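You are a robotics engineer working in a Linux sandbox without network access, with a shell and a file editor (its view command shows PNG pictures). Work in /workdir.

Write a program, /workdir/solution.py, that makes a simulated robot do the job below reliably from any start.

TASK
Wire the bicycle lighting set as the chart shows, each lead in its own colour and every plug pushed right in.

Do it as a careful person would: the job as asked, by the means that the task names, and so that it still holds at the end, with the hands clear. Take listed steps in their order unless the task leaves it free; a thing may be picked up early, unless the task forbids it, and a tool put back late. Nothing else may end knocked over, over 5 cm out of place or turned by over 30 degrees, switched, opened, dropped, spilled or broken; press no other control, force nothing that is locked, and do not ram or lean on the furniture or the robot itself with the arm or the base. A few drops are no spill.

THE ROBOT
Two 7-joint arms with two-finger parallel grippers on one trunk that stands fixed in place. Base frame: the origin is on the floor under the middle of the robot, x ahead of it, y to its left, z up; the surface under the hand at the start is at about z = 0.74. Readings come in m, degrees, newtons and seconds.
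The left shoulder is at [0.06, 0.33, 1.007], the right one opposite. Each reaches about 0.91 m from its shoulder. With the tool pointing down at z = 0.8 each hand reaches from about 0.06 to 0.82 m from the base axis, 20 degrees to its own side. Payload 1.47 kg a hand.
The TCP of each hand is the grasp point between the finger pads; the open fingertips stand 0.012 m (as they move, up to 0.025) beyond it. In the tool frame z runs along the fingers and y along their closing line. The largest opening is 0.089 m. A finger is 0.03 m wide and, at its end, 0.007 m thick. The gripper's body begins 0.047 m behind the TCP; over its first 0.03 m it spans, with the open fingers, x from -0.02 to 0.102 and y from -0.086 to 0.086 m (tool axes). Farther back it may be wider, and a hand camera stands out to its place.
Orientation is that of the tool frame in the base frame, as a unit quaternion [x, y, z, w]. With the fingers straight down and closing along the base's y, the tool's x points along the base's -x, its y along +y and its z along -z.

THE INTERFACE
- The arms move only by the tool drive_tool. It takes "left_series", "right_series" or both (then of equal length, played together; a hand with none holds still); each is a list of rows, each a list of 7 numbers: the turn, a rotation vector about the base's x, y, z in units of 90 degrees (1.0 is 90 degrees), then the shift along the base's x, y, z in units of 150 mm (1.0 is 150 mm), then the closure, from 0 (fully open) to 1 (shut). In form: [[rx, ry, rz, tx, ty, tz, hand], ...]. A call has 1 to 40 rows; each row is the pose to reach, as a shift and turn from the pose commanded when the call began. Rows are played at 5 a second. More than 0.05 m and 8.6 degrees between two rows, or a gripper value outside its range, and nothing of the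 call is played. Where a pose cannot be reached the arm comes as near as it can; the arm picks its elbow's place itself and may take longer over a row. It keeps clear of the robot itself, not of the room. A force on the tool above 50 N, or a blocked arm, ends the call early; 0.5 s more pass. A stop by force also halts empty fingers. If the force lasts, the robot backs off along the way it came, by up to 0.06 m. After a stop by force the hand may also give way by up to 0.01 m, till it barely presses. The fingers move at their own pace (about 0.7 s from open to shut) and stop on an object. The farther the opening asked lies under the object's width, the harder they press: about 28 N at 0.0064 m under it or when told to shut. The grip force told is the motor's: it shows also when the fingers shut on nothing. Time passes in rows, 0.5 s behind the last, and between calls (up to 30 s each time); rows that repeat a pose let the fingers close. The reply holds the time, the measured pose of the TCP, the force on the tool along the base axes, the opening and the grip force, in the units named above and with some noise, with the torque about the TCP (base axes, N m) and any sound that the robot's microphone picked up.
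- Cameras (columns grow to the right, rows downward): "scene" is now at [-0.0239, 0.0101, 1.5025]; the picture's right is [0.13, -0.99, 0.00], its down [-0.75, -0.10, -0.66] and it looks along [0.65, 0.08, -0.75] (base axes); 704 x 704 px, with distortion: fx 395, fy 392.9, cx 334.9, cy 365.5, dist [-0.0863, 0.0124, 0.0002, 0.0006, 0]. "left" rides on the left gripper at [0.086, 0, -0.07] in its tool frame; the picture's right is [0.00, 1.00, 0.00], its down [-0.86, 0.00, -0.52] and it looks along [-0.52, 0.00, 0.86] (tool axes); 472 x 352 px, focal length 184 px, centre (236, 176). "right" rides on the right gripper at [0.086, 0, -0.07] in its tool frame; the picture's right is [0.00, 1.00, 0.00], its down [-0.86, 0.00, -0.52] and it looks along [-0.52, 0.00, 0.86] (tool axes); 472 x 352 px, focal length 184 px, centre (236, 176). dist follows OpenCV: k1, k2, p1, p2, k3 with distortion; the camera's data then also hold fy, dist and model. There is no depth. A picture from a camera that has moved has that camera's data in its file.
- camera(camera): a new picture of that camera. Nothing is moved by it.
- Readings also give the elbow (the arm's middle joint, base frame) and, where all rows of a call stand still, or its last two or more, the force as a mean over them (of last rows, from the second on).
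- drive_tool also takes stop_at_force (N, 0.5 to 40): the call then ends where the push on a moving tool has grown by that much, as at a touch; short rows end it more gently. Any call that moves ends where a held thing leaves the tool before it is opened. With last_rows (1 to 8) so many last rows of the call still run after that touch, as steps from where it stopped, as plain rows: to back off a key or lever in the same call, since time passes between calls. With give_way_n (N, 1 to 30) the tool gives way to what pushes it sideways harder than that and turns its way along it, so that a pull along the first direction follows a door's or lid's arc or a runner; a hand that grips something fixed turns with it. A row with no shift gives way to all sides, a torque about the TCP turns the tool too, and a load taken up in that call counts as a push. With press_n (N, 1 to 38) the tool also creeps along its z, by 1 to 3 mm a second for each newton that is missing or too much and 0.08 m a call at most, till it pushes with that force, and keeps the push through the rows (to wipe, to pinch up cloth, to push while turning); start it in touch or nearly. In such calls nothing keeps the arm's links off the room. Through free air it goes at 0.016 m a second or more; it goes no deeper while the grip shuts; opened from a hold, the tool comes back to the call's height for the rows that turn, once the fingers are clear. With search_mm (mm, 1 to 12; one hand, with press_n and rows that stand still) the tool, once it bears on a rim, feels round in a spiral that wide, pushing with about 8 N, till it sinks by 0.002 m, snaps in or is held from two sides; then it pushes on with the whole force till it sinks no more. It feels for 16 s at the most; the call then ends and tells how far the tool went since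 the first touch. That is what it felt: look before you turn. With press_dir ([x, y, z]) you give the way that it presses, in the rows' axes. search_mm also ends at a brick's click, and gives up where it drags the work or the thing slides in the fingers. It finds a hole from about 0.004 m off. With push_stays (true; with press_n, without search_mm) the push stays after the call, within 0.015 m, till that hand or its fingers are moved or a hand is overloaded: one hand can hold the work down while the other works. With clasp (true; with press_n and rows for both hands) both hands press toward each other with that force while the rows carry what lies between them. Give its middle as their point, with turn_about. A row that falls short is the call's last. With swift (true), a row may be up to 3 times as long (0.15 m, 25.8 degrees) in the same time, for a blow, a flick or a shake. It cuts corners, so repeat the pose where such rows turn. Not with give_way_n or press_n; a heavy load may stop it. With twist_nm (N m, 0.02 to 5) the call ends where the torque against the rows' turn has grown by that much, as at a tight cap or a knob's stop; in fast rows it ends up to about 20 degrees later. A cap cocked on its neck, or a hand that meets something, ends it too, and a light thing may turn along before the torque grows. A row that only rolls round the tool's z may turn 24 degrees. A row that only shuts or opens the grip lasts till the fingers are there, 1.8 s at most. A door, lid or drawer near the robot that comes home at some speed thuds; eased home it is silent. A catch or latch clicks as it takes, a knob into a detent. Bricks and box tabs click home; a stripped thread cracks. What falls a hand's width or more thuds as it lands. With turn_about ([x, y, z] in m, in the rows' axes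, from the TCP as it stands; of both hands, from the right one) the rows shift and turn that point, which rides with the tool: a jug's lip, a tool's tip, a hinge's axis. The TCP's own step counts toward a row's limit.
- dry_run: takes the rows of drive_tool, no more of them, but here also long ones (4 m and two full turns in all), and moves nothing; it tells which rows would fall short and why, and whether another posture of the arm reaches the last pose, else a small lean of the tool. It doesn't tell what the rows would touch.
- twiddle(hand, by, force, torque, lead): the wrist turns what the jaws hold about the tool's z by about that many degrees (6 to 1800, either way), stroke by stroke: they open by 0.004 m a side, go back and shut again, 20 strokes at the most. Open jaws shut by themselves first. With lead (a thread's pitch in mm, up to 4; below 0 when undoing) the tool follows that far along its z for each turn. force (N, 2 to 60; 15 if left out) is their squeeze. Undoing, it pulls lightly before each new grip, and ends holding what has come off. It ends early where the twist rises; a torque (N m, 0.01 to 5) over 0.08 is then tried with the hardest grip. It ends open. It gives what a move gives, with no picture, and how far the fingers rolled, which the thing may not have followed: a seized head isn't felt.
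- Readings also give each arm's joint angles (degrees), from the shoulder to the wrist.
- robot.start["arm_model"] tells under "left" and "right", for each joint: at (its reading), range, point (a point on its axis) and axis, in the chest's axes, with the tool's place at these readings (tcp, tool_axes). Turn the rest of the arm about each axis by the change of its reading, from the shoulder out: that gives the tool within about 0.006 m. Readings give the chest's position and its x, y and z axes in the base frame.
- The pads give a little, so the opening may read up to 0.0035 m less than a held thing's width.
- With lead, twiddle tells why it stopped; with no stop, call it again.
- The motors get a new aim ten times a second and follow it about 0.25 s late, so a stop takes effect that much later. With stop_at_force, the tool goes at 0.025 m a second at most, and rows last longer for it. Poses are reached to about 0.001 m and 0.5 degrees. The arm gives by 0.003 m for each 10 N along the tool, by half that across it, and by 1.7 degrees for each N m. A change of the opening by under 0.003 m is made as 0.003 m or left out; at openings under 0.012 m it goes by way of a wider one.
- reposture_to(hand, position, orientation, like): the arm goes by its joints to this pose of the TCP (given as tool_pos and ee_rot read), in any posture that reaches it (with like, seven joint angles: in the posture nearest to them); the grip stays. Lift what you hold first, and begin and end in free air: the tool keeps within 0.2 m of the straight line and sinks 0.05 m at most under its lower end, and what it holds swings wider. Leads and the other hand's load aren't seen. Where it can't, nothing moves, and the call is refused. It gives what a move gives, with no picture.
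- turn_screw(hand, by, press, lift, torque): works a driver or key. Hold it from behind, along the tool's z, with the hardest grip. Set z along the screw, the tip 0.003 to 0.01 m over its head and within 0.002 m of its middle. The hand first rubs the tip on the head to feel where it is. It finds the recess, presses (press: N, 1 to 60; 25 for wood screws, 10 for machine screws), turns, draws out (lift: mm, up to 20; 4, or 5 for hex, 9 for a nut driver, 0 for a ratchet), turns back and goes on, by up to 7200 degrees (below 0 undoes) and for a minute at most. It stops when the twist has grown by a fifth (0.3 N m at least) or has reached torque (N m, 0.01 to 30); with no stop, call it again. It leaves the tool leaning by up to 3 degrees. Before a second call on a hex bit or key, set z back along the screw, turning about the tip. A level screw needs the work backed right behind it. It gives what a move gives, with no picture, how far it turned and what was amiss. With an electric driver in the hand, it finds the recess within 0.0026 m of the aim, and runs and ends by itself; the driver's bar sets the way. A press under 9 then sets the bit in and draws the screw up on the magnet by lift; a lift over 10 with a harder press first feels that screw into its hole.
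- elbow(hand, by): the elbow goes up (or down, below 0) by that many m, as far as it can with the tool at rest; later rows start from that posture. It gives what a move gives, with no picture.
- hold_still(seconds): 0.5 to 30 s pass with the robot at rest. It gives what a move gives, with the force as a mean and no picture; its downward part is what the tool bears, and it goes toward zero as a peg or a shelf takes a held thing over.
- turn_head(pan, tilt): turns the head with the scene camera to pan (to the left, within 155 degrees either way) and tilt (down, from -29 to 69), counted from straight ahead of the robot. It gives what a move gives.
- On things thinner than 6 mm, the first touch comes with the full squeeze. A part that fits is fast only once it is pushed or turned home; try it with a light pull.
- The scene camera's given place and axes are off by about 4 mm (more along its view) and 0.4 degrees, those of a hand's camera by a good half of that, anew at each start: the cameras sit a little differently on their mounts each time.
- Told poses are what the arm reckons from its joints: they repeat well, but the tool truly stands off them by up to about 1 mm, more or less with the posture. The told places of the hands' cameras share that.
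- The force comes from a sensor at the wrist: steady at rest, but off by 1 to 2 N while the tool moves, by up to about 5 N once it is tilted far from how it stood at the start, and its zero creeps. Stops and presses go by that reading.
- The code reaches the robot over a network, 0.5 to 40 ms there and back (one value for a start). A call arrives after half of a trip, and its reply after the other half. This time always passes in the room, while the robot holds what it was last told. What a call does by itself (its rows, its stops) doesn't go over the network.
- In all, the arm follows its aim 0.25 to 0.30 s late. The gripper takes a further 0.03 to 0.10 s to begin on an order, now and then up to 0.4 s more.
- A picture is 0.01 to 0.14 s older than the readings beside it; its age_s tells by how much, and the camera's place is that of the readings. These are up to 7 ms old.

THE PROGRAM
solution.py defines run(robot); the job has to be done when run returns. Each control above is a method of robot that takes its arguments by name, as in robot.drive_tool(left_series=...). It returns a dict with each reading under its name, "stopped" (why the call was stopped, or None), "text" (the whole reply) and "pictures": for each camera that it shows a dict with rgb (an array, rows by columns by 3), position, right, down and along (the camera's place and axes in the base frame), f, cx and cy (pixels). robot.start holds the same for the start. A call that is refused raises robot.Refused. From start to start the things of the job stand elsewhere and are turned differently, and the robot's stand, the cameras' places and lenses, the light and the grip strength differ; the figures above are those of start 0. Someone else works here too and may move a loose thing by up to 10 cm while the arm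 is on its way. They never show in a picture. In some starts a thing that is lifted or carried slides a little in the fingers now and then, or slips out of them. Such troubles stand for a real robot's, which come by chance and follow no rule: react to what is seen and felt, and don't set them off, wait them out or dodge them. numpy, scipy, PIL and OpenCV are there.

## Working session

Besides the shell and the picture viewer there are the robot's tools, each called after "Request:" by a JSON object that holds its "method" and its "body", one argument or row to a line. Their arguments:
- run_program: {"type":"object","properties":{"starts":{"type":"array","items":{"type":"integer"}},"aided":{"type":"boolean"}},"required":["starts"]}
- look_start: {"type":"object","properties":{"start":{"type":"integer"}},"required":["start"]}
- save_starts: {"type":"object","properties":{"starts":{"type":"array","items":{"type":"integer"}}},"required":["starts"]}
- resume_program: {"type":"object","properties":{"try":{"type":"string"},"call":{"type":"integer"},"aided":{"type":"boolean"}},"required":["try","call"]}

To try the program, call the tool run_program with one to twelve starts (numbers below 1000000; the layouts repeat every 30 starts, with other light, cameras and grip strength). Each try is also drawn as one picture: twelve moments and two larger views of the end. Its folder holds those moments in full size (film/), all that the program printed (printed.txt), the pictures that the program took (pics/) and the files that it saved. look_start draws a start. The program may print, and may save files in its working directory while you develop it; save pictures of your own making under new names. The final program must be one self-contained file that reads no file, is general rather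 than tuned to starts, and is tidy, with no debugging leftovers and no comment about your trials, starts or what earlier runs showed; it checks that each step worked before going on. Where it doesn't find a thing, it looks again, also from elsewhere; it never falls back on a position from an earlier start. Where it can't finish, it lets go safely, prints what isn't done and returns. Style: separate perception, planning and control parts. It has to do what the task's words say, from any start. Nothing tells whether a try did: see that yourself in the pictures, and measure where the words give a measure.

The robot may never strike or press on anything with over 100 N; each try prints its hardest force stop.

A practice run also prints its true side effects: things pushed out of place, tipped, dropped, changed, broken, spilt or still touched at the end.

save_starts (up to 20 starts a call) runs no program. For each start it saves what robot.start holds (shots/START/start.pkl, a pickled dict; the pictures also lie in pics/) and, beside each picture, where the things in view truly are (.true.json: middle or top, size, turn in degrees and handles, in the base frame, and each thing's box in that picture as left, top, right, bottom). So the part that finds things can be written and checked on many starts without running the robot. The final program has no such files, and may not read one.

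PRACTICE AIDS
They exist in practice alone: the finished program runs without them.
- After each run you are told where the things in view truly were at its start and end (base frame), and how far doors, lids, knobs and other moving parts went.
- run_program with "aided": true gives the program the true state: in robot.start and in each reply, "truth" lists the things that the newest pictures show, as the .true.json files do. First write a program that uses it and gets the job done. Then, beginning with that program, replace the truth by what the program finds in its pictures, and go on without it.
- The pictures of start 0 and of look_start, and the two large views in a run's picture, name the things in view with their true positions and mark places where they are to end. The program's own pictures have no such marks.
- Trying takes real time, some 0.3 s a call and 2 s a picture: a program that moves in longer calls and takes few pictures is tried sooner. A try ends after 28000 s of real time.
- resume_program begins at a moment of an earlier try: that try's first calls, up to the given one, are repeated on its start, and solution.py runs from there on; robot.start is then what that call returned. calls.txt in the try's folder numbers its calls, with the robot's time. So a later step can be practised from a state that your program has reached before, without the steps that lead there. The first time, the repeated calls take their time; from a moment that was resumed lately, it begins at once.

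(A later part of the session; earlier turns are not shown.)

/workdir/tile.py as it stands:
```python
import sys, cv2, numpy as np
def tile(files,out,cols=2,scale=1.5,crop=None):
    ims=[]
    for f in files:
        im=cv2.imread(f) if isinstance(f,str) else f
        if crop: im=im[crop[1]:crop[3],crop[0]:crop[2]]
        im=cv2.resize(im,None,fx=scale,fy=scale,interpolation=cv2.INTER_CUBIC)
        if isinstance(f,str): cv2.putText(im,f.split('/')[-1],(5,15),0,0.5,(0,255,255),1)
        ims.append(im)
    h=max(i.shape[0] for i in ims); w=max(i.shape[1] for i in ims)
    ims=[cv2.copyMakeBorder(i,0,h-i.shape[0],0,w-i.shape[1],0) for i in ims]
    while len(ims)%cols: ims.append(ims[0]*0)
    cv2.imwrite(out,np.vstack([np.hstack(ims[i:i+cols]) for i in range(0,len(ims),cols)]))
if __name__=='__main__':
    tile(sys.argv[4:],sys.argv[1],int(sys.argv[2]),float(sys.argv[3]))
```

View /workdir/v/a.png

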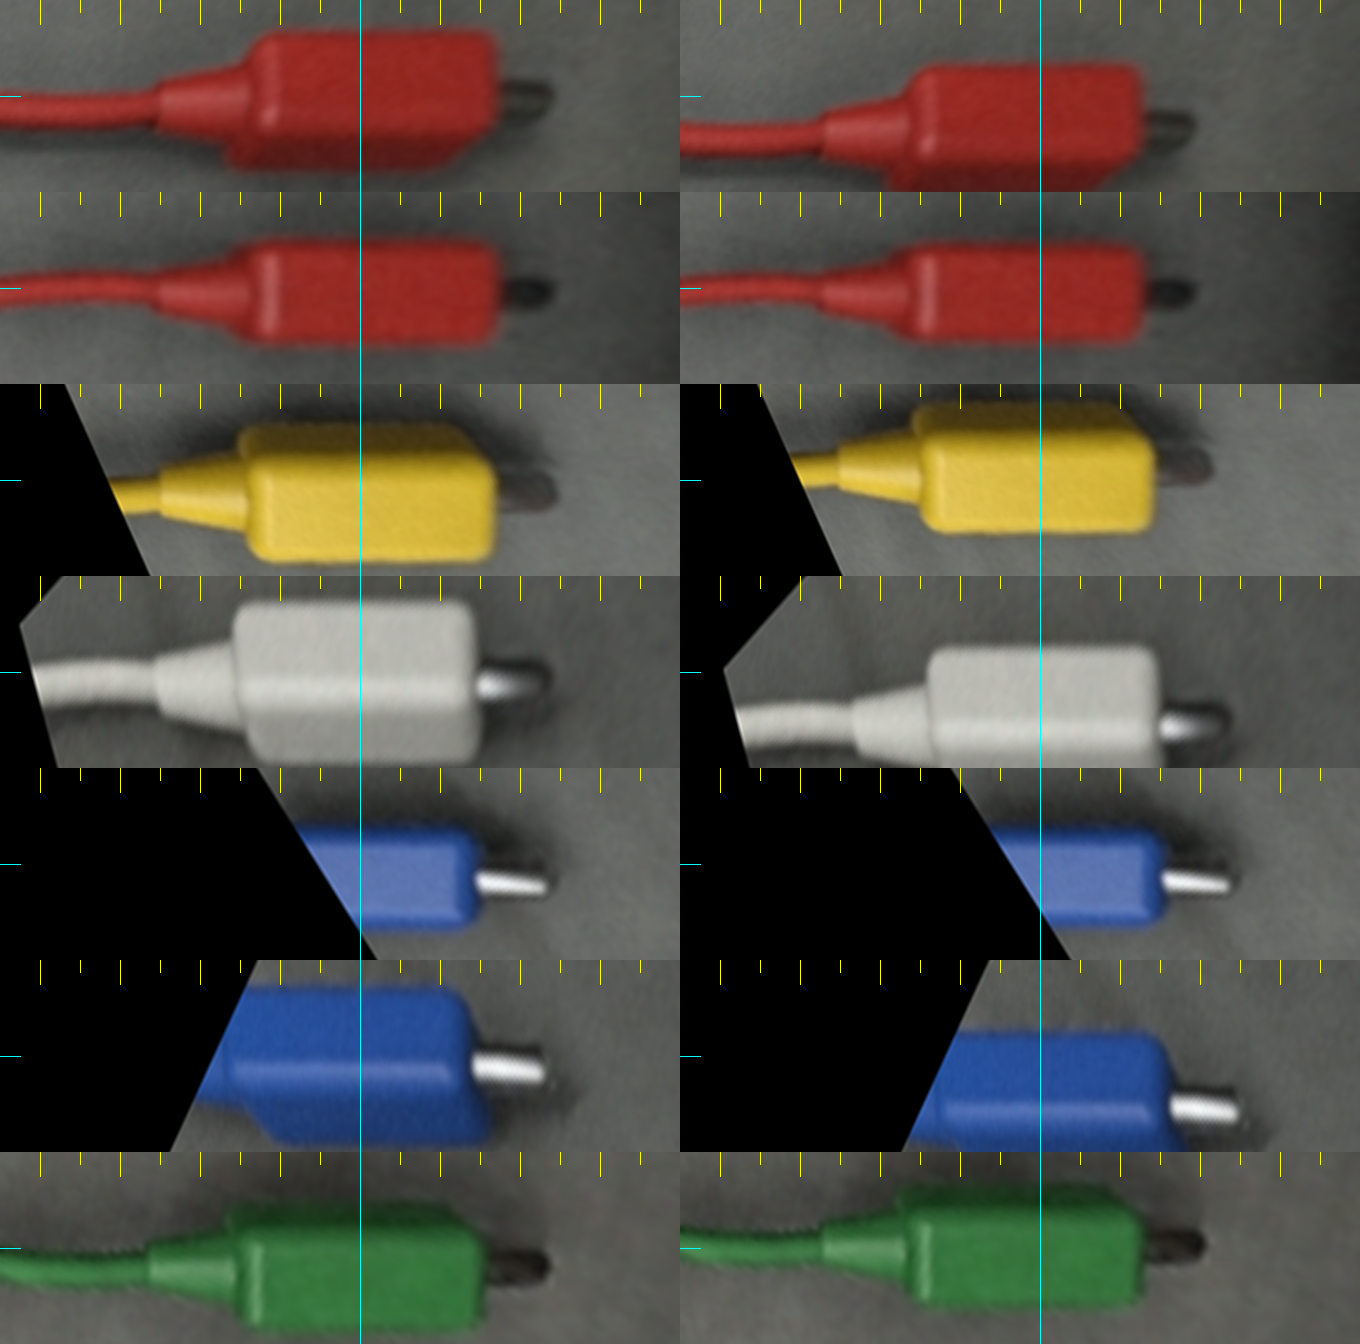

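```bash
cd /workdir && grep -E "left_grip_width" runs/003_start0/printed.txt | tr '\n' ' '; cat > devlib.py <<'E'
import numpy as np, pickle, os, time
from scipy.spatial.transform import Rotation as Rot
DOWN=Rot.from_quat([0,1,0,0])
def ori(yaw=0,pitch=0,roll=0): return Rot.from_euler('z',yaw,degrees=True)*Rot.from_euler('y',-pitch,degrees=True)*Rot.from_euler('x',roll,degrees=True)*DOWN
class D:
    def __init__(s,robot):
        s.robot=robot; s.r=robot.start; s.log=[]; s.g={k:1-s.r[k+'_grip_width']/0.089 for k in('left','right')}
    def pos(s,side): return np.array(s.r[side+'_tool_pos'])
    def rot(s,side): return Rot.from_quat(s.r[side+'_ee_rot'])
    def show(s,side,tag=''):
        r=s.r
        extra={k:v for k,v in r.items() if not k.startswith(('left','right','chest','head')) and k not in('text','truth','pictures','t','stopped')}
        print(tag,'t',r['t'],side,r[side+'_tool_pos'],'F',r[side+'_wrist_force'],'T',r[side+'_ft_torque'],'w',r[side+'_grip_width'],r[side+'_grip_force'],r['stopped'],extra,flush=True)
    def move(s,side,p,R=None,w=None,step=0.03,hold=2,tag='',**kw):
        p0=s.pos(side); R0=s.rot(side)
        if R is None: R=R0
        if w is not None: s.g[side]=float(np.clip(1-w/0.089,0,1))
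        d=np.array(p)-p0; a=(R*R0.inv()).as_rotvec()
        n=int(max(1,np.ceil(np.linalg.norm(d)/step),np.ceil(np.degrees(np.linalg.norm(a))/7)))
        rows=[list(a*k/n/(np.pi/2))+list(d*k/n/0.15)+[s.g[side]] for k in range(1,n+1)]
        rows+=[rows[-1]]*hold
        s.r=s.robot.drive_tool(**{side+'_series':rows[:40]},**kw); s.show(side,tag); return s.r
    def rel(s,side,d,w=None,n=1,hold=0,tag='',**kw):
        if w is not None: s.g[side]=float(np.clip(1-w/0.089,0,1))
        rows=[[0,0,0]+list(np.array(d)*k/n/0.15)+[s.g[side]] for k in range(1,n+1)]
        rows+=[rows[-1]]*hold
        s.r=s.robot.drive_tool(**{side+'_series':rows},**kw); s.show(side,tag); return s.r
    def cam(s,c,name=None):
        r=s.robot.camera(camera=c); s.log.append((c,r['pictures'][c],{k:v for k,v in s.r.items() if k not in('pictures',)},r.get('truth')))
        if name and r.get('truth'): print('  truth',[(t['centre'],t['yaw'],t['tilt']) for t in r['truth'] if t['name']==name+' plug'])
        return r['pictures'][c]
    def save(s): pickle.dump(s.log,open('log.pkl','wb'))
E
cat > solution.py <<'E'
import sys; sys.path.insert(0,'/workdir')
from devlib import *
def run(robot):
    d=D(robot)
    d.move('right',[0.3,-0.4,1.0])
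    c=np.array([0.532,0.159]); yaw=16; ax=np.array([np.cos(np.radians(yaw)),np.sin(np.radians(yaw))])
    g=c-0.004*ax
    d.move('left',[*g,0.80],ori(yaw),w=0.032); d.cam('left')
    d.move('left',[*g,0.755],ori(yaw),stop_at_force=4,step=0.004,tag='touch')
    z=d.pos('left')[2]
    d.move('left',[*g,z+0.003],ori(yaw)); d.cam('left')
    d.rel('left',[0,0,0],w=0,hold=3,tag='grip'); d.cam('left','red')
    z=d.pos('left')[2]
    d.move('left',[*g,0.82],ori(yaw)); d.cam('left','red')
    dz=z-0.7465
    p=np.array([0.609-0.029-0.008,0.1335,0.779+dz])
    d.move('left',p,ori(0)); d.move('left',p,ori(0)); d.cam('left','red')
    d.move('right',[0.57,-0.05,0.83],ori(90,20)); d.cam('right','red')
    d.rel('left',[0.006,0,0],hold=2); d.cam('left','red')
    for i in range(16):
        r=d.rel('left',[0.0015,0,0],hold=2,tag='push')
        if i%3==0: d.cam('left','red'); d.cam('right')
        if abs(r['left_wrist_force'][0])>35: break
    print(r['text'])
    d.cam('left','red'); d.cam('right')
    d.rel('left',[0,0,0],w=0.022,hold=3,tag='open'); d.cam('left','red')
    d.rel('left',[0,0,0.06],n=3,hold=1); d.cam('left','red'); d.cam('right','red')
    d.move('right',[0.3,-0.4,1.0],ori(0));d.move('left',[0.3,0.4,1.0],ori(0)); d.cam('scene','red')
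    d.save()
E
```

```text
real 1.360271692276001 ['stopped', 'text', 't', 'left_tool_pos', 'left_ee_rot', 'left_wrist_force', 'left_ft_torque', 'left_grip_width', 'left_grip_force', 'left_joint angles', 'left_elbow', 'right_tool_pos', 'right_ee_rot', 'right_wrist_force', 'right_ft_torque', 'right_grip_width', 'right_grip_force', 'right_joint angles', 'right_elbow', "right joints allow a turn about the tool's z of", 'chest position', 'chest axes', 'head pan, tilt', 'truth', 'pictures'] [] left_grip_width: 0.0887 real 1.2452363967895508 ['stopped', 'text', 't', 'left_tool_pos', 'left_ee_rot', 'left_wrist_force', 'left_ft_torque', 'left_grip_width', 'left_grip_force', 'left_joint angles', 'left_elbow', 'right_tool_pos', 'right_ee_rot', 'right_wrist_force', 'right_ft_torque', 'right_grip_width', 'right_grip_force', 'right_joint angles', 'right_elbow', "left joints allow a turn about the tool's z of", 'chest position', 'chest axes', 'head pan, tilt', 'truth', 'pictures'] [] left_grip_width: 0.0887 real 1.537114143371582 ['stopped', 'text', 't', 'left_tool_pos', 'left_ee_rot', 'left_wrist_force', 'left_ft_torque', 'left_grip_width', 'left_grip_force', 'left_joint angles', 'left_elbow', 'right_tool_pos', 'right_ee_rot', 'right_wrist_force', 'right_ft_torque', 'right_grip_width', 'right_grip_force', 'right_joint angles', 'right_elbow', "left joints allow a turn about the tool's z of", 'chest position', 'chest axes', 'head pan, tilt', 'truth', 'pictures'] [] left_grip_width: 0.0887 real 0.7509138584136963 ['stopped', 'text', 't', 'left_tool_pos', 'left_ee_rot', 'left_wrist_force', 'left_ft_torque', 'left_grip_width', 'left_grip_force', 'left_joint angles', 'left_elbow', 'right_tool_pos', 'right_ee_rot', 'right_wrist_force', 'right_ft_torque', 'right_grip_width', 'right_grip_force',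 'right_joint angles', 'right_elbow', "left joints allow a turn about the tool's z of", 'chest position', 'chest axes', 'head pan, tilt', 'truth', 'pictures'] [] left_grip_width: 0.0887 real 0.9006767272949219 ['stopped', 'text', 't', 'left_tool_pos', 'left_ee_rot', 'left_wrist_force', 'left_ft_torque', 'left_grip_width', 'left_grip_force', 'left_joint angles', 'left_elbow', 'right_tool_pos', 'right_ee_rot', 'right_wrist_force', 'right_ft_torque', 'right_grip_width', 'right_grip_force', 'right_joint angles', 'right_elbow', "left joints allow a turn about the tool's z of", 'chest position', 'chest axes', 'head pan, tilt', 'truth', 'pictures'] [] left_grip_width: 0.0887 real 0.6599442958831787 ['stopped', 'text', 't', 'left_tool_pos', 'left_ee_rot', 'left_wrist_force', 'left_ft_torque', 'left_grip_width', 'left_grip_force', 'left_joint angles', 'left_elbow', 'right_tool_pos', 'right_ee_rot', 'right_wrist_force', 'right_ft_torque', 'right_grip_width', 'right_grip_force', 'right_joint angles', 'right_elbow', "left joints allow a turn about the tool's z of", 'chest position', 'chest axes', 'head pan, tilt', 'truth', 'pictures'] [] left_grip_width: 0.0887 real 0.8224654197692871 ['stopped', 'text', 't', 'left_tool_pos', 'left_ee_rot', 'left_wrist_force', 'left_ft_torque', 'left_grip_width', 'left_grip_force', 'left_joint angles', 'left_elbow', 'right_tool_pos', 'right_ee_rot', 'right_wrist_force', 'right_ft_torque', 'right_grip_width', 'right_grip_force', 'right_joint angles', 'right_elbow', "left joints allow a turn about the tool's z of", 'chest position', 'chest axes', 'head pan, tilt', 'truth', 'pictures'] [] left_grip_width: 0.036 real 1.014847755432129 ['stopped', 'text', 't', 'left_tool_pos', 'left_ee_rot', 'left_wrist_force', 'left_ft_torque', 'left_grip_width', 'left_grip_force',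 'left_joint angles', 'left_elbow', 'right_tool_pos', 'right_ee_rot', 'right_wrist_force', 'right_ft_torque', 'right_grip_width', 'right_grip_force', 'right_joint angles', 'right_elbow', "left joints allow a turn about the tool's z of", 'chest position', 'chest axes', 'head pan, tilt', 'truth', 'pictures'] [] left_grip_width: 0.0883 real 1.119222640991211 ['stopped', 'text', 't', 'left_tool_pos', 'left_ee_rot', 'left_wrist_force', 'left_ft_torque', 'left_grip_width', 'left_grip_force', 'left_joint angles', 'left_elbow', 'right_tool_pos', 'right_ee_rot', 'right_wrist_force', 'right_ft_torque', 'right_grip_width', 'right_grip_force', 'right_joint angles', 'right_elbow', "left joints allow a turn about the tool's z of", 'chest position', 'chest axes', 'head pan, tilt', 'truth', 'pictures'] [] left_grip_width: 0.0883 real 1.1128637790679932 ['stopped', 'text', 't', 'left_tool_pos', 'left_ee_rot', 'left_wrist_force', 'left_ft_torque', 'left_grip_width', 'left_grip_force', 'left_joint angles', 'left_elbow', 'right_tool_pos', 'right_ee_rot', 'right_wrist_force', 'right_ft_torque', 'right_grip_width', 'right_grip_force', 'right_joint angles', 'right_elbow', "left joints allow a turn about the tool's z of", 'chest position', 'chest axes', 'head pan, tilt', 'truth', 'pictures'] [] left_grip_width: 0.0883 real 1.9437813758850098 ['stopped', 'text', 't', 'left_tool_pos', 'left_ee_rot', 'left_wrist_force', 'left_ft_torque', 'left_grip_width', 'left_grip_force', 'left_joint angles', 'left_elbow', 'right_tool_pos', 'right_ee_rot', 'right_wrist_force', 'right_ft_torque', 'right_grip_width', 'right_grip_force', 'right_joint angles', 'right_elbow', "right joints allow a turn about the tool's z of", 'chest position', 'chest axes', 'head pan, tilt', 'truth', 'pictures'] [] left_grip_width: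 0.0883 
```

Request:
{"method": "run_program", "body": {
  "starts": [0],
  "aided": true
}}

```text
start 0: the program ran to its end; ended at 51 s after 55 calls; force stops 0; side effects: none; picture: runs/004_start0/film.png
truly, at the start (base frame, m): red lead middle [0.422, 0.095, 0.744]; red plug middle [0.532, 0.159, 0.746], turned -74.0 degrees; red plug middle [0.551, 0.096, 0.746], turned -77.0 degrees; green lead middle [0.417, -0.306, 0.743]; green plug middle [0.529, -0.244, 0.746], turned -76.0 degrees; green plug middle [0.545, -0.308, 0.746], turned -76.0 degrees; white lead middle [0.371, 0.432, 0.743]; white plug middle [0.499, 0.432, 0.746], turned -105.0 degrees; white plug middle [0.482, 0.368, 0.746], turned -105.0 degrees; yellow lead middle [0.373, 0.048, 0.743]; yellow plug middle [0.498, 0.021, 0.747], turned -114.0 degrees; yellow plug middle [0.469, -0.037, 0.746], turned -115.0 degrees; blue lead middle [0.325, 0.304, 0.743]; blue plug middle [0.447, 0.266, 0.746], turned -122.0 degrees; blue plug middle [0.412, 0.21, 0.746], turned -122.0 degrees; orange lead middle [0.431, -0.051, 0.744]
truly, at the end (base frame, m): red lead middle [0.453, 0.105, 0.753]; red plug middle [0.595, 0.135, 0.78], turned -90.0 degrees; red plug middle [0.552, 0.096, 0.746], turned -74.0 degrees; green lead middle [0.417, -0.306, 0.743]; green plug middle [0.529, -0.244, 0.746], turned -76.0 degrees; green plug middle [0.545, -0.308, 0.746], turned -76.0 degrees; white lead middle [0.371, 0.432, 0.743]; white plug middle [0.499, 0.432, 0.746], turned -105.0 degrees; white plug middle [0.482, 0.368, 0.746], turned -105.0 degrees; yellow lead middle [0.373, 0.048, 0.743]; yellow plug middle [0.498, 0.021, 0.747], turned -115.0 degrees; yellow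 plug middle [0.469, -0.037, 0.746], turned -115.0 degrees; blue lead middle [0.325, 0.304, 0.743]; blue plug middle [0.447, 0.266, 0.746], turned -122.0 degrees; blue plug middle [0.412, 0.21, 0.746], turned -122.0 degrees; orange lead middle [0.431, -0.051, 0.744]
5871, 0.1347, 0.8019] F [-19.8, 6.5, 9.9] T [0.14, 0.14, 0.18] w 0.0133 27.9 None {}
push t 34.4 left [0.5909, 0.1348, 0.8016] F [-15.1, 5.6, 7.7] T [0.13, 0.07, 0.12] w 0.0133 28.1 None {'heard': 'snap'}
push t 35.5 left [0.5909, 0.1348, 0.8016] F [-15.6, 4.8, 6.7] T [0.13, 0.09, 0.07] w 0.0133 27.9 None {}
  truth [([0.595, 0.135, 0.78], -90.0, 90), ([0.552, 0.096, 0.746], -74.0, 90)]
push t 36.6 left [0.591, 0.1348, 0.8017] F [-20.7, 6.6, 8.7] T [0.17, 0.07, 0.06] w 0.0127 27.6 None {}
push t 37.8 left [0.5911, 0.1348, 0.8016] F [-22.6, 6.7, 9.5] T [0.18, 0.1, 0.06] w 0.0127 27.7 None {}
push t 38.9 left [0.5916, 0.1348, 0.8015] F [-26.2, 6.8, 10.8] T [0.19, 0.23, 0.08] w 0.0133 27.5 None {}
  truth [([0.595, 0.135, 0.78], -90.0, 90), ([0.552, 0.096, 0.746], -74.0, 90)]
t: 38.9
left_tool_pos: [0.5916, 0.1348, 0.8015]
left_ee_rot: [-0.001, 1.0, 0.004, -0.012]
left_wrist_force: [-26.2, 6.8, 10.8]
left_mean force: [-24.84, 6.87, 10.33]
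left_ft_torque: [0.19, 0.23, 0.08]
left_grip_width: 0.0133
left_grip_force: 27.5
left_joint angles: [29.0, 31.6, -10.1, 102.5, 7.2, 48.1, -164.5]
left_elbow: [0.2371, 0.2418, 1.2301]
right_tool_pos: [0.4931, -0.1486, 0.8788]
right_ee_rot: [-0.528, 0.839, 0.094, 0.094]
right_wrist_force: [-0.1, 0.1, -0.4]
right_mean force: [-0.18, 0.06, -0.24]
right_ft_torque: [0.0, -0.03, 0.0]
right_grip_width: 0.0887
right_grip_force: 0.1
right_joint angles: [126.3, -108.3, -67.2, 126.1, -90.0, 103.8, -175.5]
right_elbow: [0.2668, -0.531, 0.9339]
left joints allow a turn about the tool's z of: [50.0, -360.0]
chest position: [-0.0008, 0.0001, 1.007]
chest axes: [[1.0, 0.0, 0.0008], [0.0, 1.0, -0.0001], [-0.0008, 0.0001, 1.0]]
head pan, tilt: [7.4, 49.0]
  truth [([0.595, 0.135, 0.78], -90.0, 90), ([0.552, 0.096, 0.746], -74.0, 90)]
open t 41.4 left [0.5915, 0.1349, 0.8015] F [-0.3, -0.3, 0.0] T [0.04, -0.04, 0.0] w 0.022 0.0 None {}
  truth [([0.595, 0.135, 0.78], -90.0, 90), ([0.552, 0.096, 0.746], -74.0, 90)]
 t 42.7 left [0.6024, 0.1331, 0.8614] F [-0.1, -0.1, 0.0] T [0.02, -0.02, -0.01] w 0.022 0.1 None {}
  truth [([0.595, 0.135, 0.78], -90.0, 90), ([0.552, 0.096, 0.746], -74.0, 90)]
  truth [([0.595, 0.135, 0.78], -90.0, 90), ([0.552, 0.096, 0.746], -74.0, 90)]
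 t 46.9 right [0.2999, -0.3993, 0.999] F [0.2, -0.1, -0.3] T [0.02, 0.02, 0.0] w 0.0887 0.0 None {}
 t 50.8 left [0.2996, 0.3994, 1.0003] F [-0.2, -0.2, 0.0] T [0.02, -0.04, 0.0] w 0.022 0.0 None {}
  truth [([0.595, 0.135, 0.78], -90.0, 90), ([0.552, 0.096, 0.746], -74.0, 90)]
```

```bash
cd /workdir && grep -v "^  truth" runs/004_start0/printed.txt | head -27; P=runs/004_start0/pics; ls $P | grep png | tr '\n' ' '; python3 tile.py v/a.png 3 1.1 $(ls $P/*_left.png | sed -n '2,7p;9p;13,16p')
```

```text
 t 3.0 right [0.3, -0.4001, 0.9998] F [-0.1, 0.1, -0.2] T [-0.02, -0.01, 0.01] w 0.0887 0.1 None {}
 t 6.1 left [0.5282, 0.1582, 0.7999] F [-0.1, -0.1, -0.1] T [0.02, -0.01, 0.0] w 0.0319 0.0 None {}
touch t 8.9 left [0.5279, 0.1569, 0.7652] F [0.3, 0.0, 0.6] T [0.0, 0.01, 0.01] w 0.0319 0.1 stopped in row 11 (left hand): the force on the tool changed by as much as was asked; the commanded pose now lies on the row's line, as far along as the tool got {'stopped in row 11 (left hand)': "the force on the tool changed by as much as was asked; the commanded pose now lies on the row's line, as far along as the tool got"}
 t 10.1 left [0.5284, 0.1586, 0.7684] F [-0.1, -0.1, 0.1] T [0.01, -0.01, 0.01] w 0.0319 0.0 None {}
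grip t 11.6 left [0.5284, 0.1585, 0.7684] F [-0.1, -0.1, 0.1] T [0.01, -0.01, 0.0] w 0.0133 28.3 None {}
 t 13.0 left [0.5277, 0.1581, 0.8195] F [-0.1, -0.1, -0.2] T [0.01, -0.01, 0.0] w 0.0133 28.3 None {}
 t 14.5 left [0.5726, 0.1338, 0.8006] F [-0.2, 0.0, -0.1] T [0.0, -0.02, 0.01] w 0.0127 28.3 None {}
 t 15.7 left [0.5714, 0.1328, 0.8016] F [-0.2, -0.1, -0.3] T [0.01, -0.02, 0.0] w 0.0127 27.8 None {}
 t 19.5 right [0.4937, -0.1487, 0.8786] F [-0.3, 0.2, 0.1] T [-0.03, -0.05, 0.0] w 0.0887 0.0 None {}
 t 20.6 left [0.5781, 0.1334, 0.8008] F [-0.1, 0.0, -0.1] T [0.0, -0.01, 0.01] w 0.0127 28.3 None {}
push t 21.8 left [0.5792, 0.1334, 0.8007] F [-0.3, -0.1, -0.1] T [0.01, -0.04, 0.0] w 0.0127 27.9 None {}
push t 22.9 left [0.5804, 0.1335, 0.801] F [-0.2, -0.2, -0.1] T [0.03, -0.04, 0.0] w 0.0127 28.3 None {}
push t 24.1 left [0.5825, 0.1332, 0.8012] F [-1.9, 1.0, 0.3] T [0.04, 0.03, 0.04] w 0.0127 27.6 None {}
push t 25.2 left [0.5829, 0.1347, 0.8016] F [-4.4, 3.3, 1.9] T [0.1, 0.04, 0.09] w 0.0133 27.9 None {}
push t 26.4 left [0.5833, 0.1347, 0.8016] F [-5.4, 3.4, 2.0] T [0.08, 0.05, 0.1] w 0.0133 27.8 None {}
push t 27.5 left [0.5839, 0.1346, 0.8018] F [-7.6, 3.5, 3.0] T [0.1, 0.05, 0.1] w 0.0133 28.6 None {}
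push t 28.6 left [0.584, 0.1346, 0.8019] F [-10.2, 3.8, 4.0] T [0.11, 0.08, 0.12] w 0.0133 28.7 None {}
push t 29.8 left [0.5855, 0.1347, 0.8018] F [-12.4, 4.2, 4.7] T [0.11, 0.09, 0.12] w 0.0133 27.5 None {}
push t 30.9 left [0.586, 0.1347, 0.8018] F [-14.7, 4.5, 5.8] T [0.12, 0.12, 0.13] w 0.0133 27.9 None {}
push t 32.1 left [0.5864, 0.1348, 0.8019] F [-16.9, 4.9, 6.9] T [0.11, 0.13, 0.14] w 0.0133 28.1 None {}
push t 33.2 left [0.5871, 0.1347, 0.8019] F [-19.8, 6.5, 9.9] T [0.14, 0.14, 0.18] w 0.0133 27.9 None {}
push t 34.4 left [0.5909, 0.1348, 0.8016] F [-15.1, 5.6, 7.7] T [0.13, 0.07, 0.12] w 0.0133 28.1 None {'heard': 'snap'}
push t 35.5 left [0.5909, 0.1348, 0.8016] F [-15.6, 4.8, 6.7] T [0.13, 0.09, 0.07] w 0.0133 27.9 None {}
push t 36.6 left [0.591, 0.1348, 0.8017] F [-20.7, 6.6, 8.7] T [0.17, 0.07, 0.06] w 0.0127 27.6 None {}
push t 37.8 left [0.5911, 0.1348, 0.8016] F [-22.6, 6.7, 9.5] T [0.18, 0.1, 0.06] w 0.0127 27.7 None {}
push t 38.9 left [0.5916, 0.1348, 0.8015] F [-26.2, 6.8, 10.8] T [0.19, 0.23, 0.08] w 0.0133 27.5 None {}
t: 38.9
000_left.png 000_right.png 000_scene.png 004_left.png 007_left.png 010_left.png 012_left.png 015_left.png 018_right.png 020_left.png 022_left.png 023_right.png 028_left.png 029_right.png 033_left.png 034_right.png 039_left.png 040_right.png 044_left.png 045_right.png 050_left.png 051_right.png 052_left.png 053_right.png 055_left.png 058_left.png 059_right.png 063_scene.png 
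```

View /workdir/v/a.png

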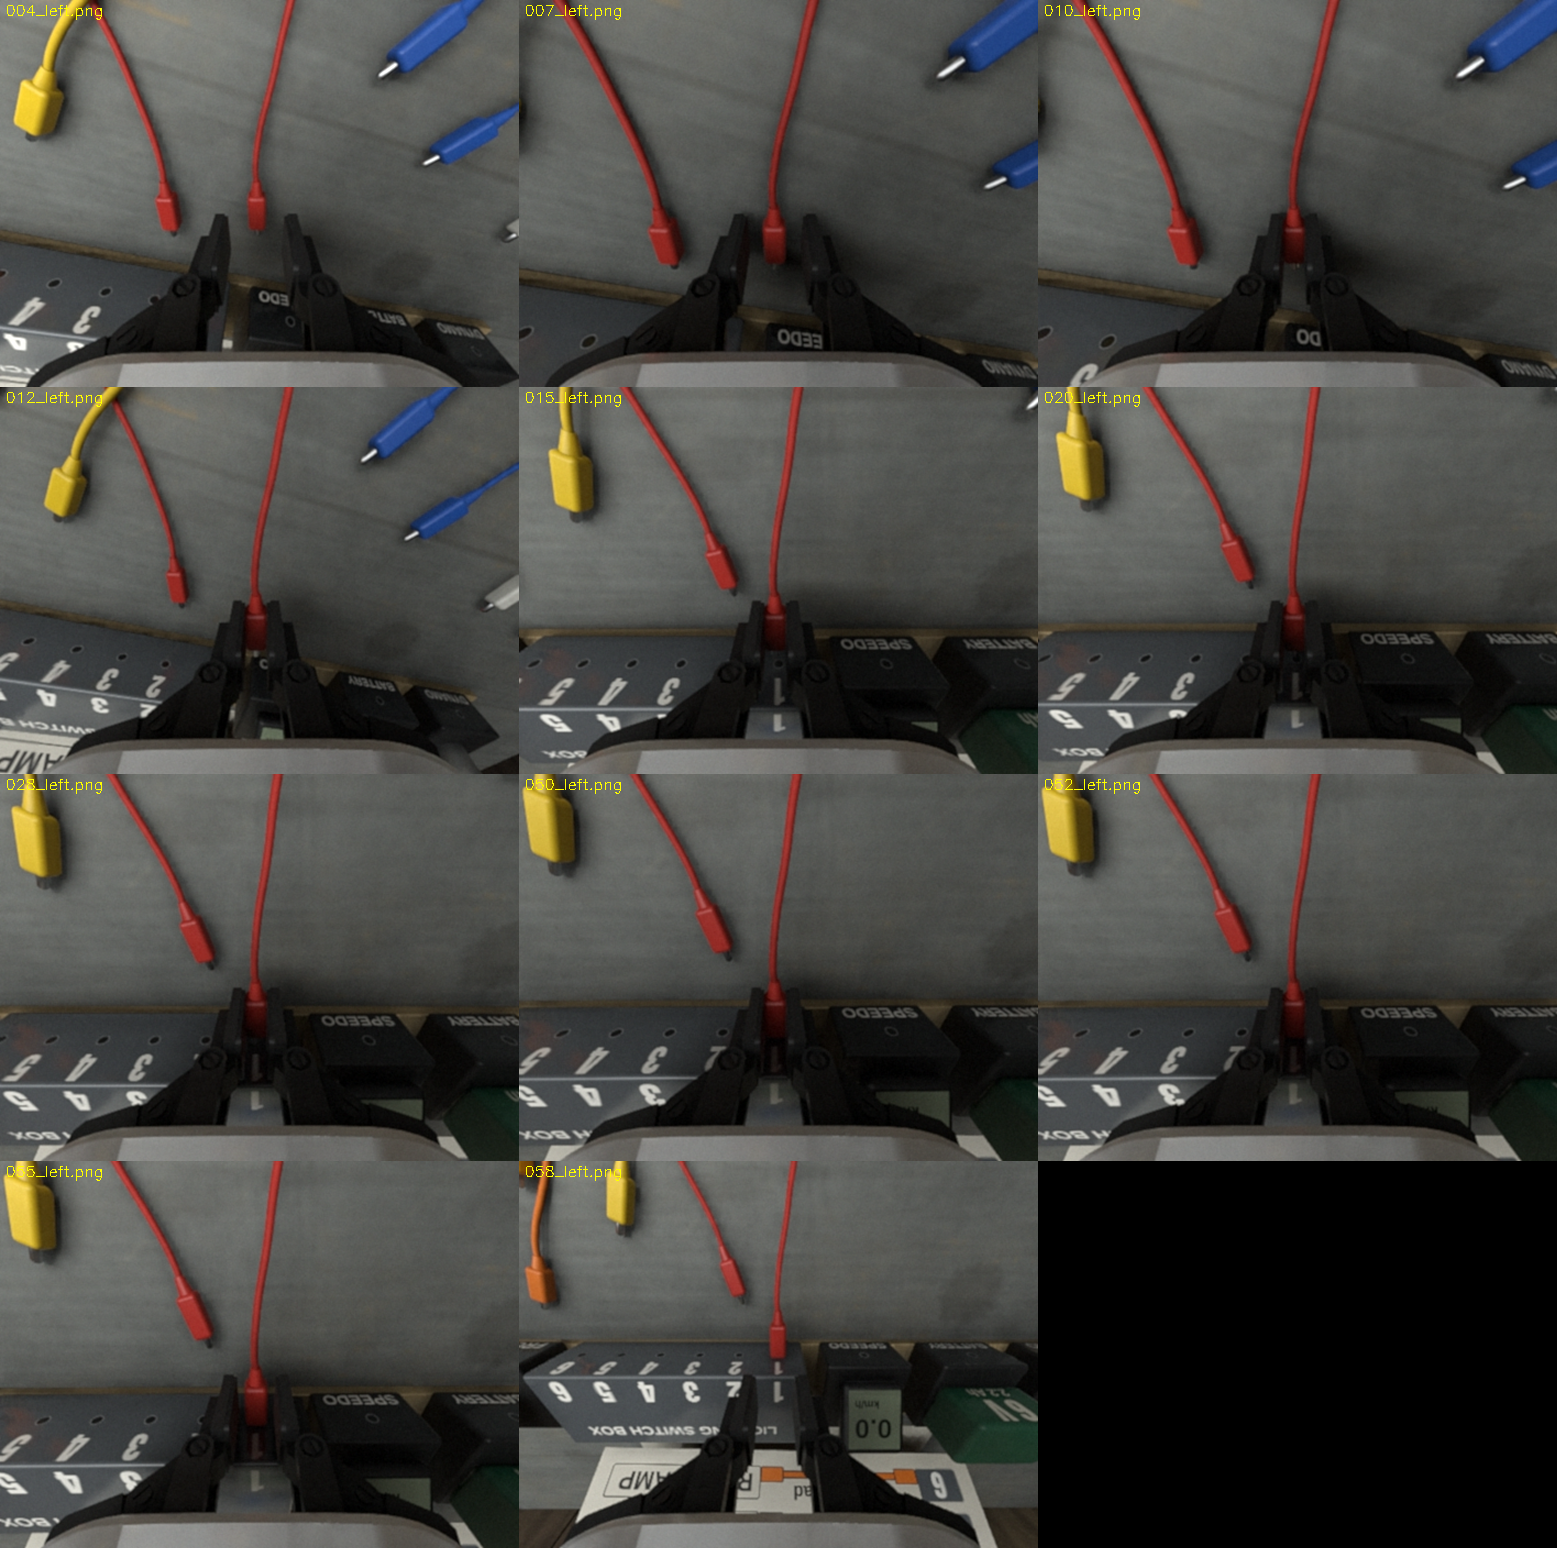

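```bash
cd /workdir && cat > solution.py <<'E'
import sys; sys.path.insert(0,'/workdir')
from devlib import *
OFF=dict(dyn=.351,bat=.256,spe=.161,s1=.085,s2=.051,s3=.017,s4=-.017,s5=-.051,s6=-.085,fro=-.161,hor=-.256,rea=-.351)
PARK={'left':[0.3,0.45,0.95],'right':[0.3,-0.45,0.95]}
def run(robot):
    d=D(robot)
    d.move('right',PARK['right']);d.move('left',PARK['left'])
    def job(col,pick,sock,side):
        T=robot.camera(camera='scene')['truth']
        pl=[t for t in T if t['name']==col+' plug']; print(col,pl)
        pl=[t for t in pl if t['centre'][2]<0.77]
        t=sorted(pl,key=lambda t:t['centre'][1]*pick)[-1]
        c=np.array(t['centre'][:2]); yaw=(t['yaw']+90+180)%360-180
        ax=np.array([np.cos(np.radians(yaw)),np.sin(np.radians(yaw))])
        g=c-0.004*ax
        d.move(side,[*g,0.86],ori(yaw),w=0.026); d.cam(side)
        d.move(side,[*g,0.80],ori(yaw)); d.cam(side)
        d.move(side,[*g,0.769],ori(yaw),step=0.01)
        d.rel(side,[0,0,0],w=0,hold=2,tag='grip'); d.cam(side)
        dz=d.pos(side)[2]-0.7465
        d.move(side,[*g,0.84],ori(yaw)); d.cam(side)
        p=np.array([0.610-0.029-0.008,0.0495+OFF[sock],0.780+dz])
        d.move(side,p+[-0.02,0,0.04],ori(0),step=0.02); d.cam(side); d.cam('scene')
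        d.move(side,p,ori(0),hold=3); d.cam(side,col)
        r=d.rel(side,[0.008,0,0],n=2,hold=1)
        r=d.rel(side,[0,0,0],n=15,press_n=32,press_dir=[1,0,0],tag='press'); print(r['text'][:0]); d.cam(side,col)
        r=d.rel(side,[0,0,0],n=2,tag='after')
        d.rel(side,[0,0,0],w=0.022,hold=2,tag='open')
        d.rel(side,[0,0,0.07],n=3,hold=1); d.cam(side,col)
        d.move(side,PARK[side],ori(0),step=0.045); d.cam('scene',col)
    try:
        job('red',-1,'s1','left'); job('red',1,'dyn','left')
        job('yellow',1,'s5','right'); job('yellow',1,'fro','right')
        job('white',-1,'s2','left'); job('white',1,'spe','left')
        job('blue',-1,'s4','left'); job('blue',1,'hor','right')
        job('green',1,'s3','right'); job('green',1,'bat','left')
    finally: d.save()
E
```

```text
(no output)
```

Request:
{"method": "run_program", "body": {
  "starts": [0],
  "aided": true
}}

```text
start 0: the program ran to its end; ended at 276 s after 242 calls; force stops 0; side effects: none; picture: runs/005_start0/film.png
truly, at the start (base frame, m): red lead middle [0.422, 0.095, 0.744]; red plug middle [0.532, 0.159, 0.746], turned -74.0 degrees; red plug middle [0.551, 0.096, 0.746], turned -77.0 degrees; green lead middle [0.417, -0.306, 0.743]; green plug middle [0.529, -0.244, 0.746], turned -76.0 degrees; green plug middle [0.545, -0.308, 0.746], turned -76.0 degrees; white lead middle [0.371, 0.432, 0.743]; white plug middle [0.499, 0.432, 0.746], turned -105.0 degrees; white plug middle [0.482, 0.368, 0.746], turned -105.0 degrees; yellow lead middle [0.373, 0.048, 0.743]; yellow plug middle [0.498, 0.021, 0.747], turned -114.0 degrees; yellow plug middle [0.469, -0.037, 0.746], turned -115.0 degrees; blue lead middle [0.325, 0.304, 0.743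]; blue plug middle [0.447, 0.266, 0.746], turned -122.0 degrees; blue plug middle [0.412, 0.21, 0.746], turned -122.0 degrees; orange lead middle [0.431, -0.051, 0.744]
truly, at the end (base frame, m): red lead middle [0.502, 0.24, 0.757]; red plug middle [0.595, 0.4, 0.78], turned -90.0 degrees; red plug middle [0.595, 0.135, 0.78], turned -90.0 degrees; green lead middle [0.467, -0.08, 0.75]; green plug middle [0.559, 0.086, 0.752], turned -41.0 degrees; green plug middle [0.541, -0.263, 0.746], turned -160.0 degrees; white lead middle [0.474, 0.157, 0.758]; white plug middle [0.595, 0.21, 0.78], turned -90.0 degrees; white plug middle [0.594, 0.101, 0.779], turned -90.0 degrees; yellow lead middle [0.523, 0.017, 0.76]; yellow plug middle [0.595, -0.001, 0.78], turned -90.0 degrees; yellow plug middle [0.595, -0.11, 0.78], turned -90.0 degrees; blue lead middle [0.496, -0.083, 0.774]; blue plug middle [0.595, -0.205, 0.78], turned -90.0 degrees; blue plug middle [0.595, 0.033, 0.78], turned -90.0 degrees; orange lead middle [0.467, -0.021, 0.744]
0.0645, 0.8106] F [0.0, 0.3, -0.1] T [-0.05, -0.01, -0.01] w 0.022 0.0 None {}
  truth [([0.565, 0.083, 0.753], -42.0, 63), ([0.541, -0.263, 0.746], -160.0, 90)]
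 t 249.3 right [0.2994, -0.45, 0.9507] F [0.1, 0.3, -0.4] T [-0.04, 0.02, -0.01] w 0.022 0.1 None {}
  truth [([0.565, 0.083, 0.753], -42.0, 63), ([0.541, -0.263, 0.746], -160.0, 90)]
green [{'name': 'green plug', 'centre': [0.565, 0.083, 0.753], 'size': [0.013, 0.013, 0.05], 'yaw': -42.0, 'tilt': 63, 'foot_top_z': [0.736, 0.77]}, {'name': 'green plug', 'centre': [0.541, -0.263, 0.746], 'size': [0.013, 0.013, 0.05], 'yaw': -160.0, 'tilt': 90, 'foot_top_z': [0.74, 0.753]}]
 t 253.4 left [0.5619, 0.0805, 0.8601] F [-0.7, 0.1, 0.4] T [-0.03, -0.11, 0.01] w 0.026 0.0 None {}
 t 255.0 left [0.563, 0.0794, 0.8011] F [-1.0, 1.4, 3.7] T [0.05, -0.08, 0.02] w 0.0264 0.7 None {}
 t 256.9 left [0.5554, 0.0872, 0.7675] F [-20.7, 15.8, 13.0] T [0.08, -0.34, 0.42] w 0.0332 18.3 None {}
grip t 258.1 left [0.5555, 0.0868, 0.7679] F [-20.4, 14.8, 12.5] T [0.08, -0.34, 0.41] w 0.0329 16.8 None {}
 t 259.1 left [0.5681, 0.0743, 0.8324] F [-0.8, -0.3, 0.1] T [0.02, -0.11, 0.01] w 0.0 22.7 stopped in row 3 (left hand): the held thing left the tool; the commanded pose is now the measured one {'stopped in row 3 (left hand)': 'the held thing left the tool; the commanded pose is now the measured one'}
 t 262.4 left [0.5529, 0.3055, 0.8411] F [-0.7, 0.0, 0.2] T [-0.01, -0.1, 0.0] w 0.0 22.9 None {}
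 t 264.0 left [0.5726, 0.3056, 0.8015] F [-0.7, 0.0, 0.1] T [-0.02, -0.1, 0.0] w 0.0 22.5 None {}
  truth [([0.559, 0.086, 0.752], -41.0, 69), ([0.541, -0.263, 0.746], -160.0, 90)]
 t 265.2 left [0.5806, 0.3056, 0.8012] F [-0.8, 0.0, 0.1] T [-0.02, -0.11, 0.0] w 0.0 23.0 None {}
press t 268.7 left [0.5952, 0.3055, 0.8012] F [-32.9, 4.3, 13.2] T [-0.01, -0.19, 0.06] w 0.0 22.7 None {}

  truth [([0.559, 0.086, 0.752], -41.0, 69), ([0.541, -0.263, 0.746], -160.0, 90)]
after t 269.7 left [0.5952, 0.3055, 0.8012] F [-32.9, 4.2, 13.1] T [0.02, -0.2, 0.06] w 0.0 22.9 None {}
open t 272.0 left [0.5951, 0.3055, 0.8008] F [-1.0, 0.0, 0.2] T [-0.02, -0.14, 0.0] w 0.022 0.0 None {}
 t 273.4 left [0.6069, 0.3053, 0.8715] F [-0.7, 0.2, 0.0] T [-0.04, -0.1, 0.0] w 0.022 0.0 None {}
  truth [([0.559, 0.086, 0.752], -41.0, 69), ([0.541, -0.263, 0.746], -160.0, 90)]
 t 275.9 left [0.2999, 0.4501, 0.9499] F [-0.7, 0.0, 0.1] T [0.0, -0.1, -0.01] w 0.022 0.0 None {}
  truth [([0.559, 0.086, 0.752], -41.0, 69), ([0.541, -0.263, 0.746], -160.0, 90)]
```

```bash
cd /workdir; P=runs/005_start0/pics; python3 - <<'E'
import glob
from tile import tile
f=sorted(glob.glob('runs/005_start0/pics/*_scene.png'))
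print(len(f))
tile(f[3::3],'v/a.png',3,1.1,crop=(120,300,600,520))
tile(f[2::3],'v/b.png',3,1.1,crop=(120,300,600,520))
E
grep -E "^(press|grip)|stopped" runs/005_start0/printed.txt | cut -c1-200
```

```text
31
grip t 14.7 left [0.5472, 0.0948, 0.7697] F [0.0, -0.3, 0.2] T [0.02, -0.01, 0.0] w 0.0127 27.9 None {}
press t 23.9 left [0.5932, 0.1349, 0.8022] F [-30.7, 5.2, 12.7] T [0.15, 0.6, 0.16] w 0.0133 27.9 None {'heard': 'snap'}
grip t 39.7 left [0.529, 0.1597, 0.7697] F [-0.1, 0.2, 0.4] T [0.01, -0.04, 0.0] w 0.0127 27.5 None {}
press t 51.1 left [0.5935, 0.4, 0.8024] F [-31.9, -0.8, 13.3] T [-0.04, 0.61, -0.02] w 0.0127 28.4 None {'heard': 'snap'}
grip t 68.2 right [0.5058, 0.1355, 0.7704] F [2.4, 0.1, 2.4] T [0.04, -0.03, -0.04] w 0.0133 28.0 None {}
press t 78.5 right [0.5919, -0.001, 0.8028] F [-31.9, -9.2, 11.9] T [-0.23, 0.58, -0.25] w 0.0133 27.9 None {'heard': 'snap'}
grip t 95.5 right [0.4657, -0.0336, 0.7687] F [-0.1, 0.0, -0.2] T [0.01, -0.01, -0.01] w 0.0127 27.8 None {}
press t 105.9 right [0.5929, -0.1102, 0.8016] F [-31.9, -4.1, 12.1] T [-0.11, 0.54, -0.13] w 0.0133 27.6 None {'heard': 'snap'}
grip t 120.9 left [0.4787, 0.3693, 0.7694] F [-0.6, -0.4, 0.2] T [0.05, -0.09, 0.0] w 0.0133 27.8 None {}
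press t 132.5 left [0.5924, 0.1008, 0.8025] F [-30.8, 9.3, 9.8] T [0.25, 0.56, 0.13] w 0.0133 27.9 None {'heard': 'snap'}
grip t 147.6 left [0.4986, 0.3998, 0.7691] F [-0.7, -0.4, 0.4] T [0.04, -0.09, 0.0] w 0.0127 27.9 None {}
press t 158.4 left [0.5933, 0.21, 0.8023] F [-30.2, 3.5, 10.7] T [0.18, 0.53, 0.23] w 0.0133 27.9 None {'heard': 'snap'}
grip t 173.2 left [0.419, 0.2178, 0.7689] F [-0.6, -0.4, 0.4] T [0.06, -0.07, 0.0] w 0.0133 28.1 None {}
press t 184.4 left [0.592, 0.0325, 0.802] F [-32.5, 11.9, 11.9] T [0.34, 0.5, 0.26] w 0.0133 28.1 None {'heard': 'snap'}
grip t 202.6 right [0.4556, 0.2625, 0.7701] F [1.5, -0.7, 2.1] T [-0.05, -0.04, 0.0] w 0.0127 28.1 None {}
press t 216.2 right [0.5942, -0.2058, 0.8025] F [-31.5, -3.2, 12.6] T [-0.09, 0.64, -0.08] w 0.0133 27.4 None {'heard': 'snap'}
grip t 233.2 right [0.5253, -0.245, 0.7689] F [-0.1, -0.1, -0.4] T [0.0, -0.01, 0.0] w 0.0133 27.6 None {}
press t 242.3 right [0.5733, 0.0645, 0.8106] F [-0.1, 0.3, -0.5] T [-0.06, -0.02, 0.0] w 0.0127 27.6 None {}
grip t 258.1 left [0.5555, 0.0868, 0.7679] F [-20.4, 14.8, 12.5] T [0.08, -0.34, 0.41] w 0.0329 16.8 None {}
 t 259.1 left [0.5681, 0.0743, 0.8324] F [-0.8, -0.3, 0.1] T [0.02, -0.11, 0.01] w 0.0 22.7 stopped in row 3 (left hand): the held thing left the tool; the commanded pose is now the measured one {'sto
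press t 268.7 left [0.5952, 0.3055, 0.8012] F [-32.9, 4.3, 13.2] T [-0.01, -0.19, 0.06] w 0.0 22.7 None {}
```

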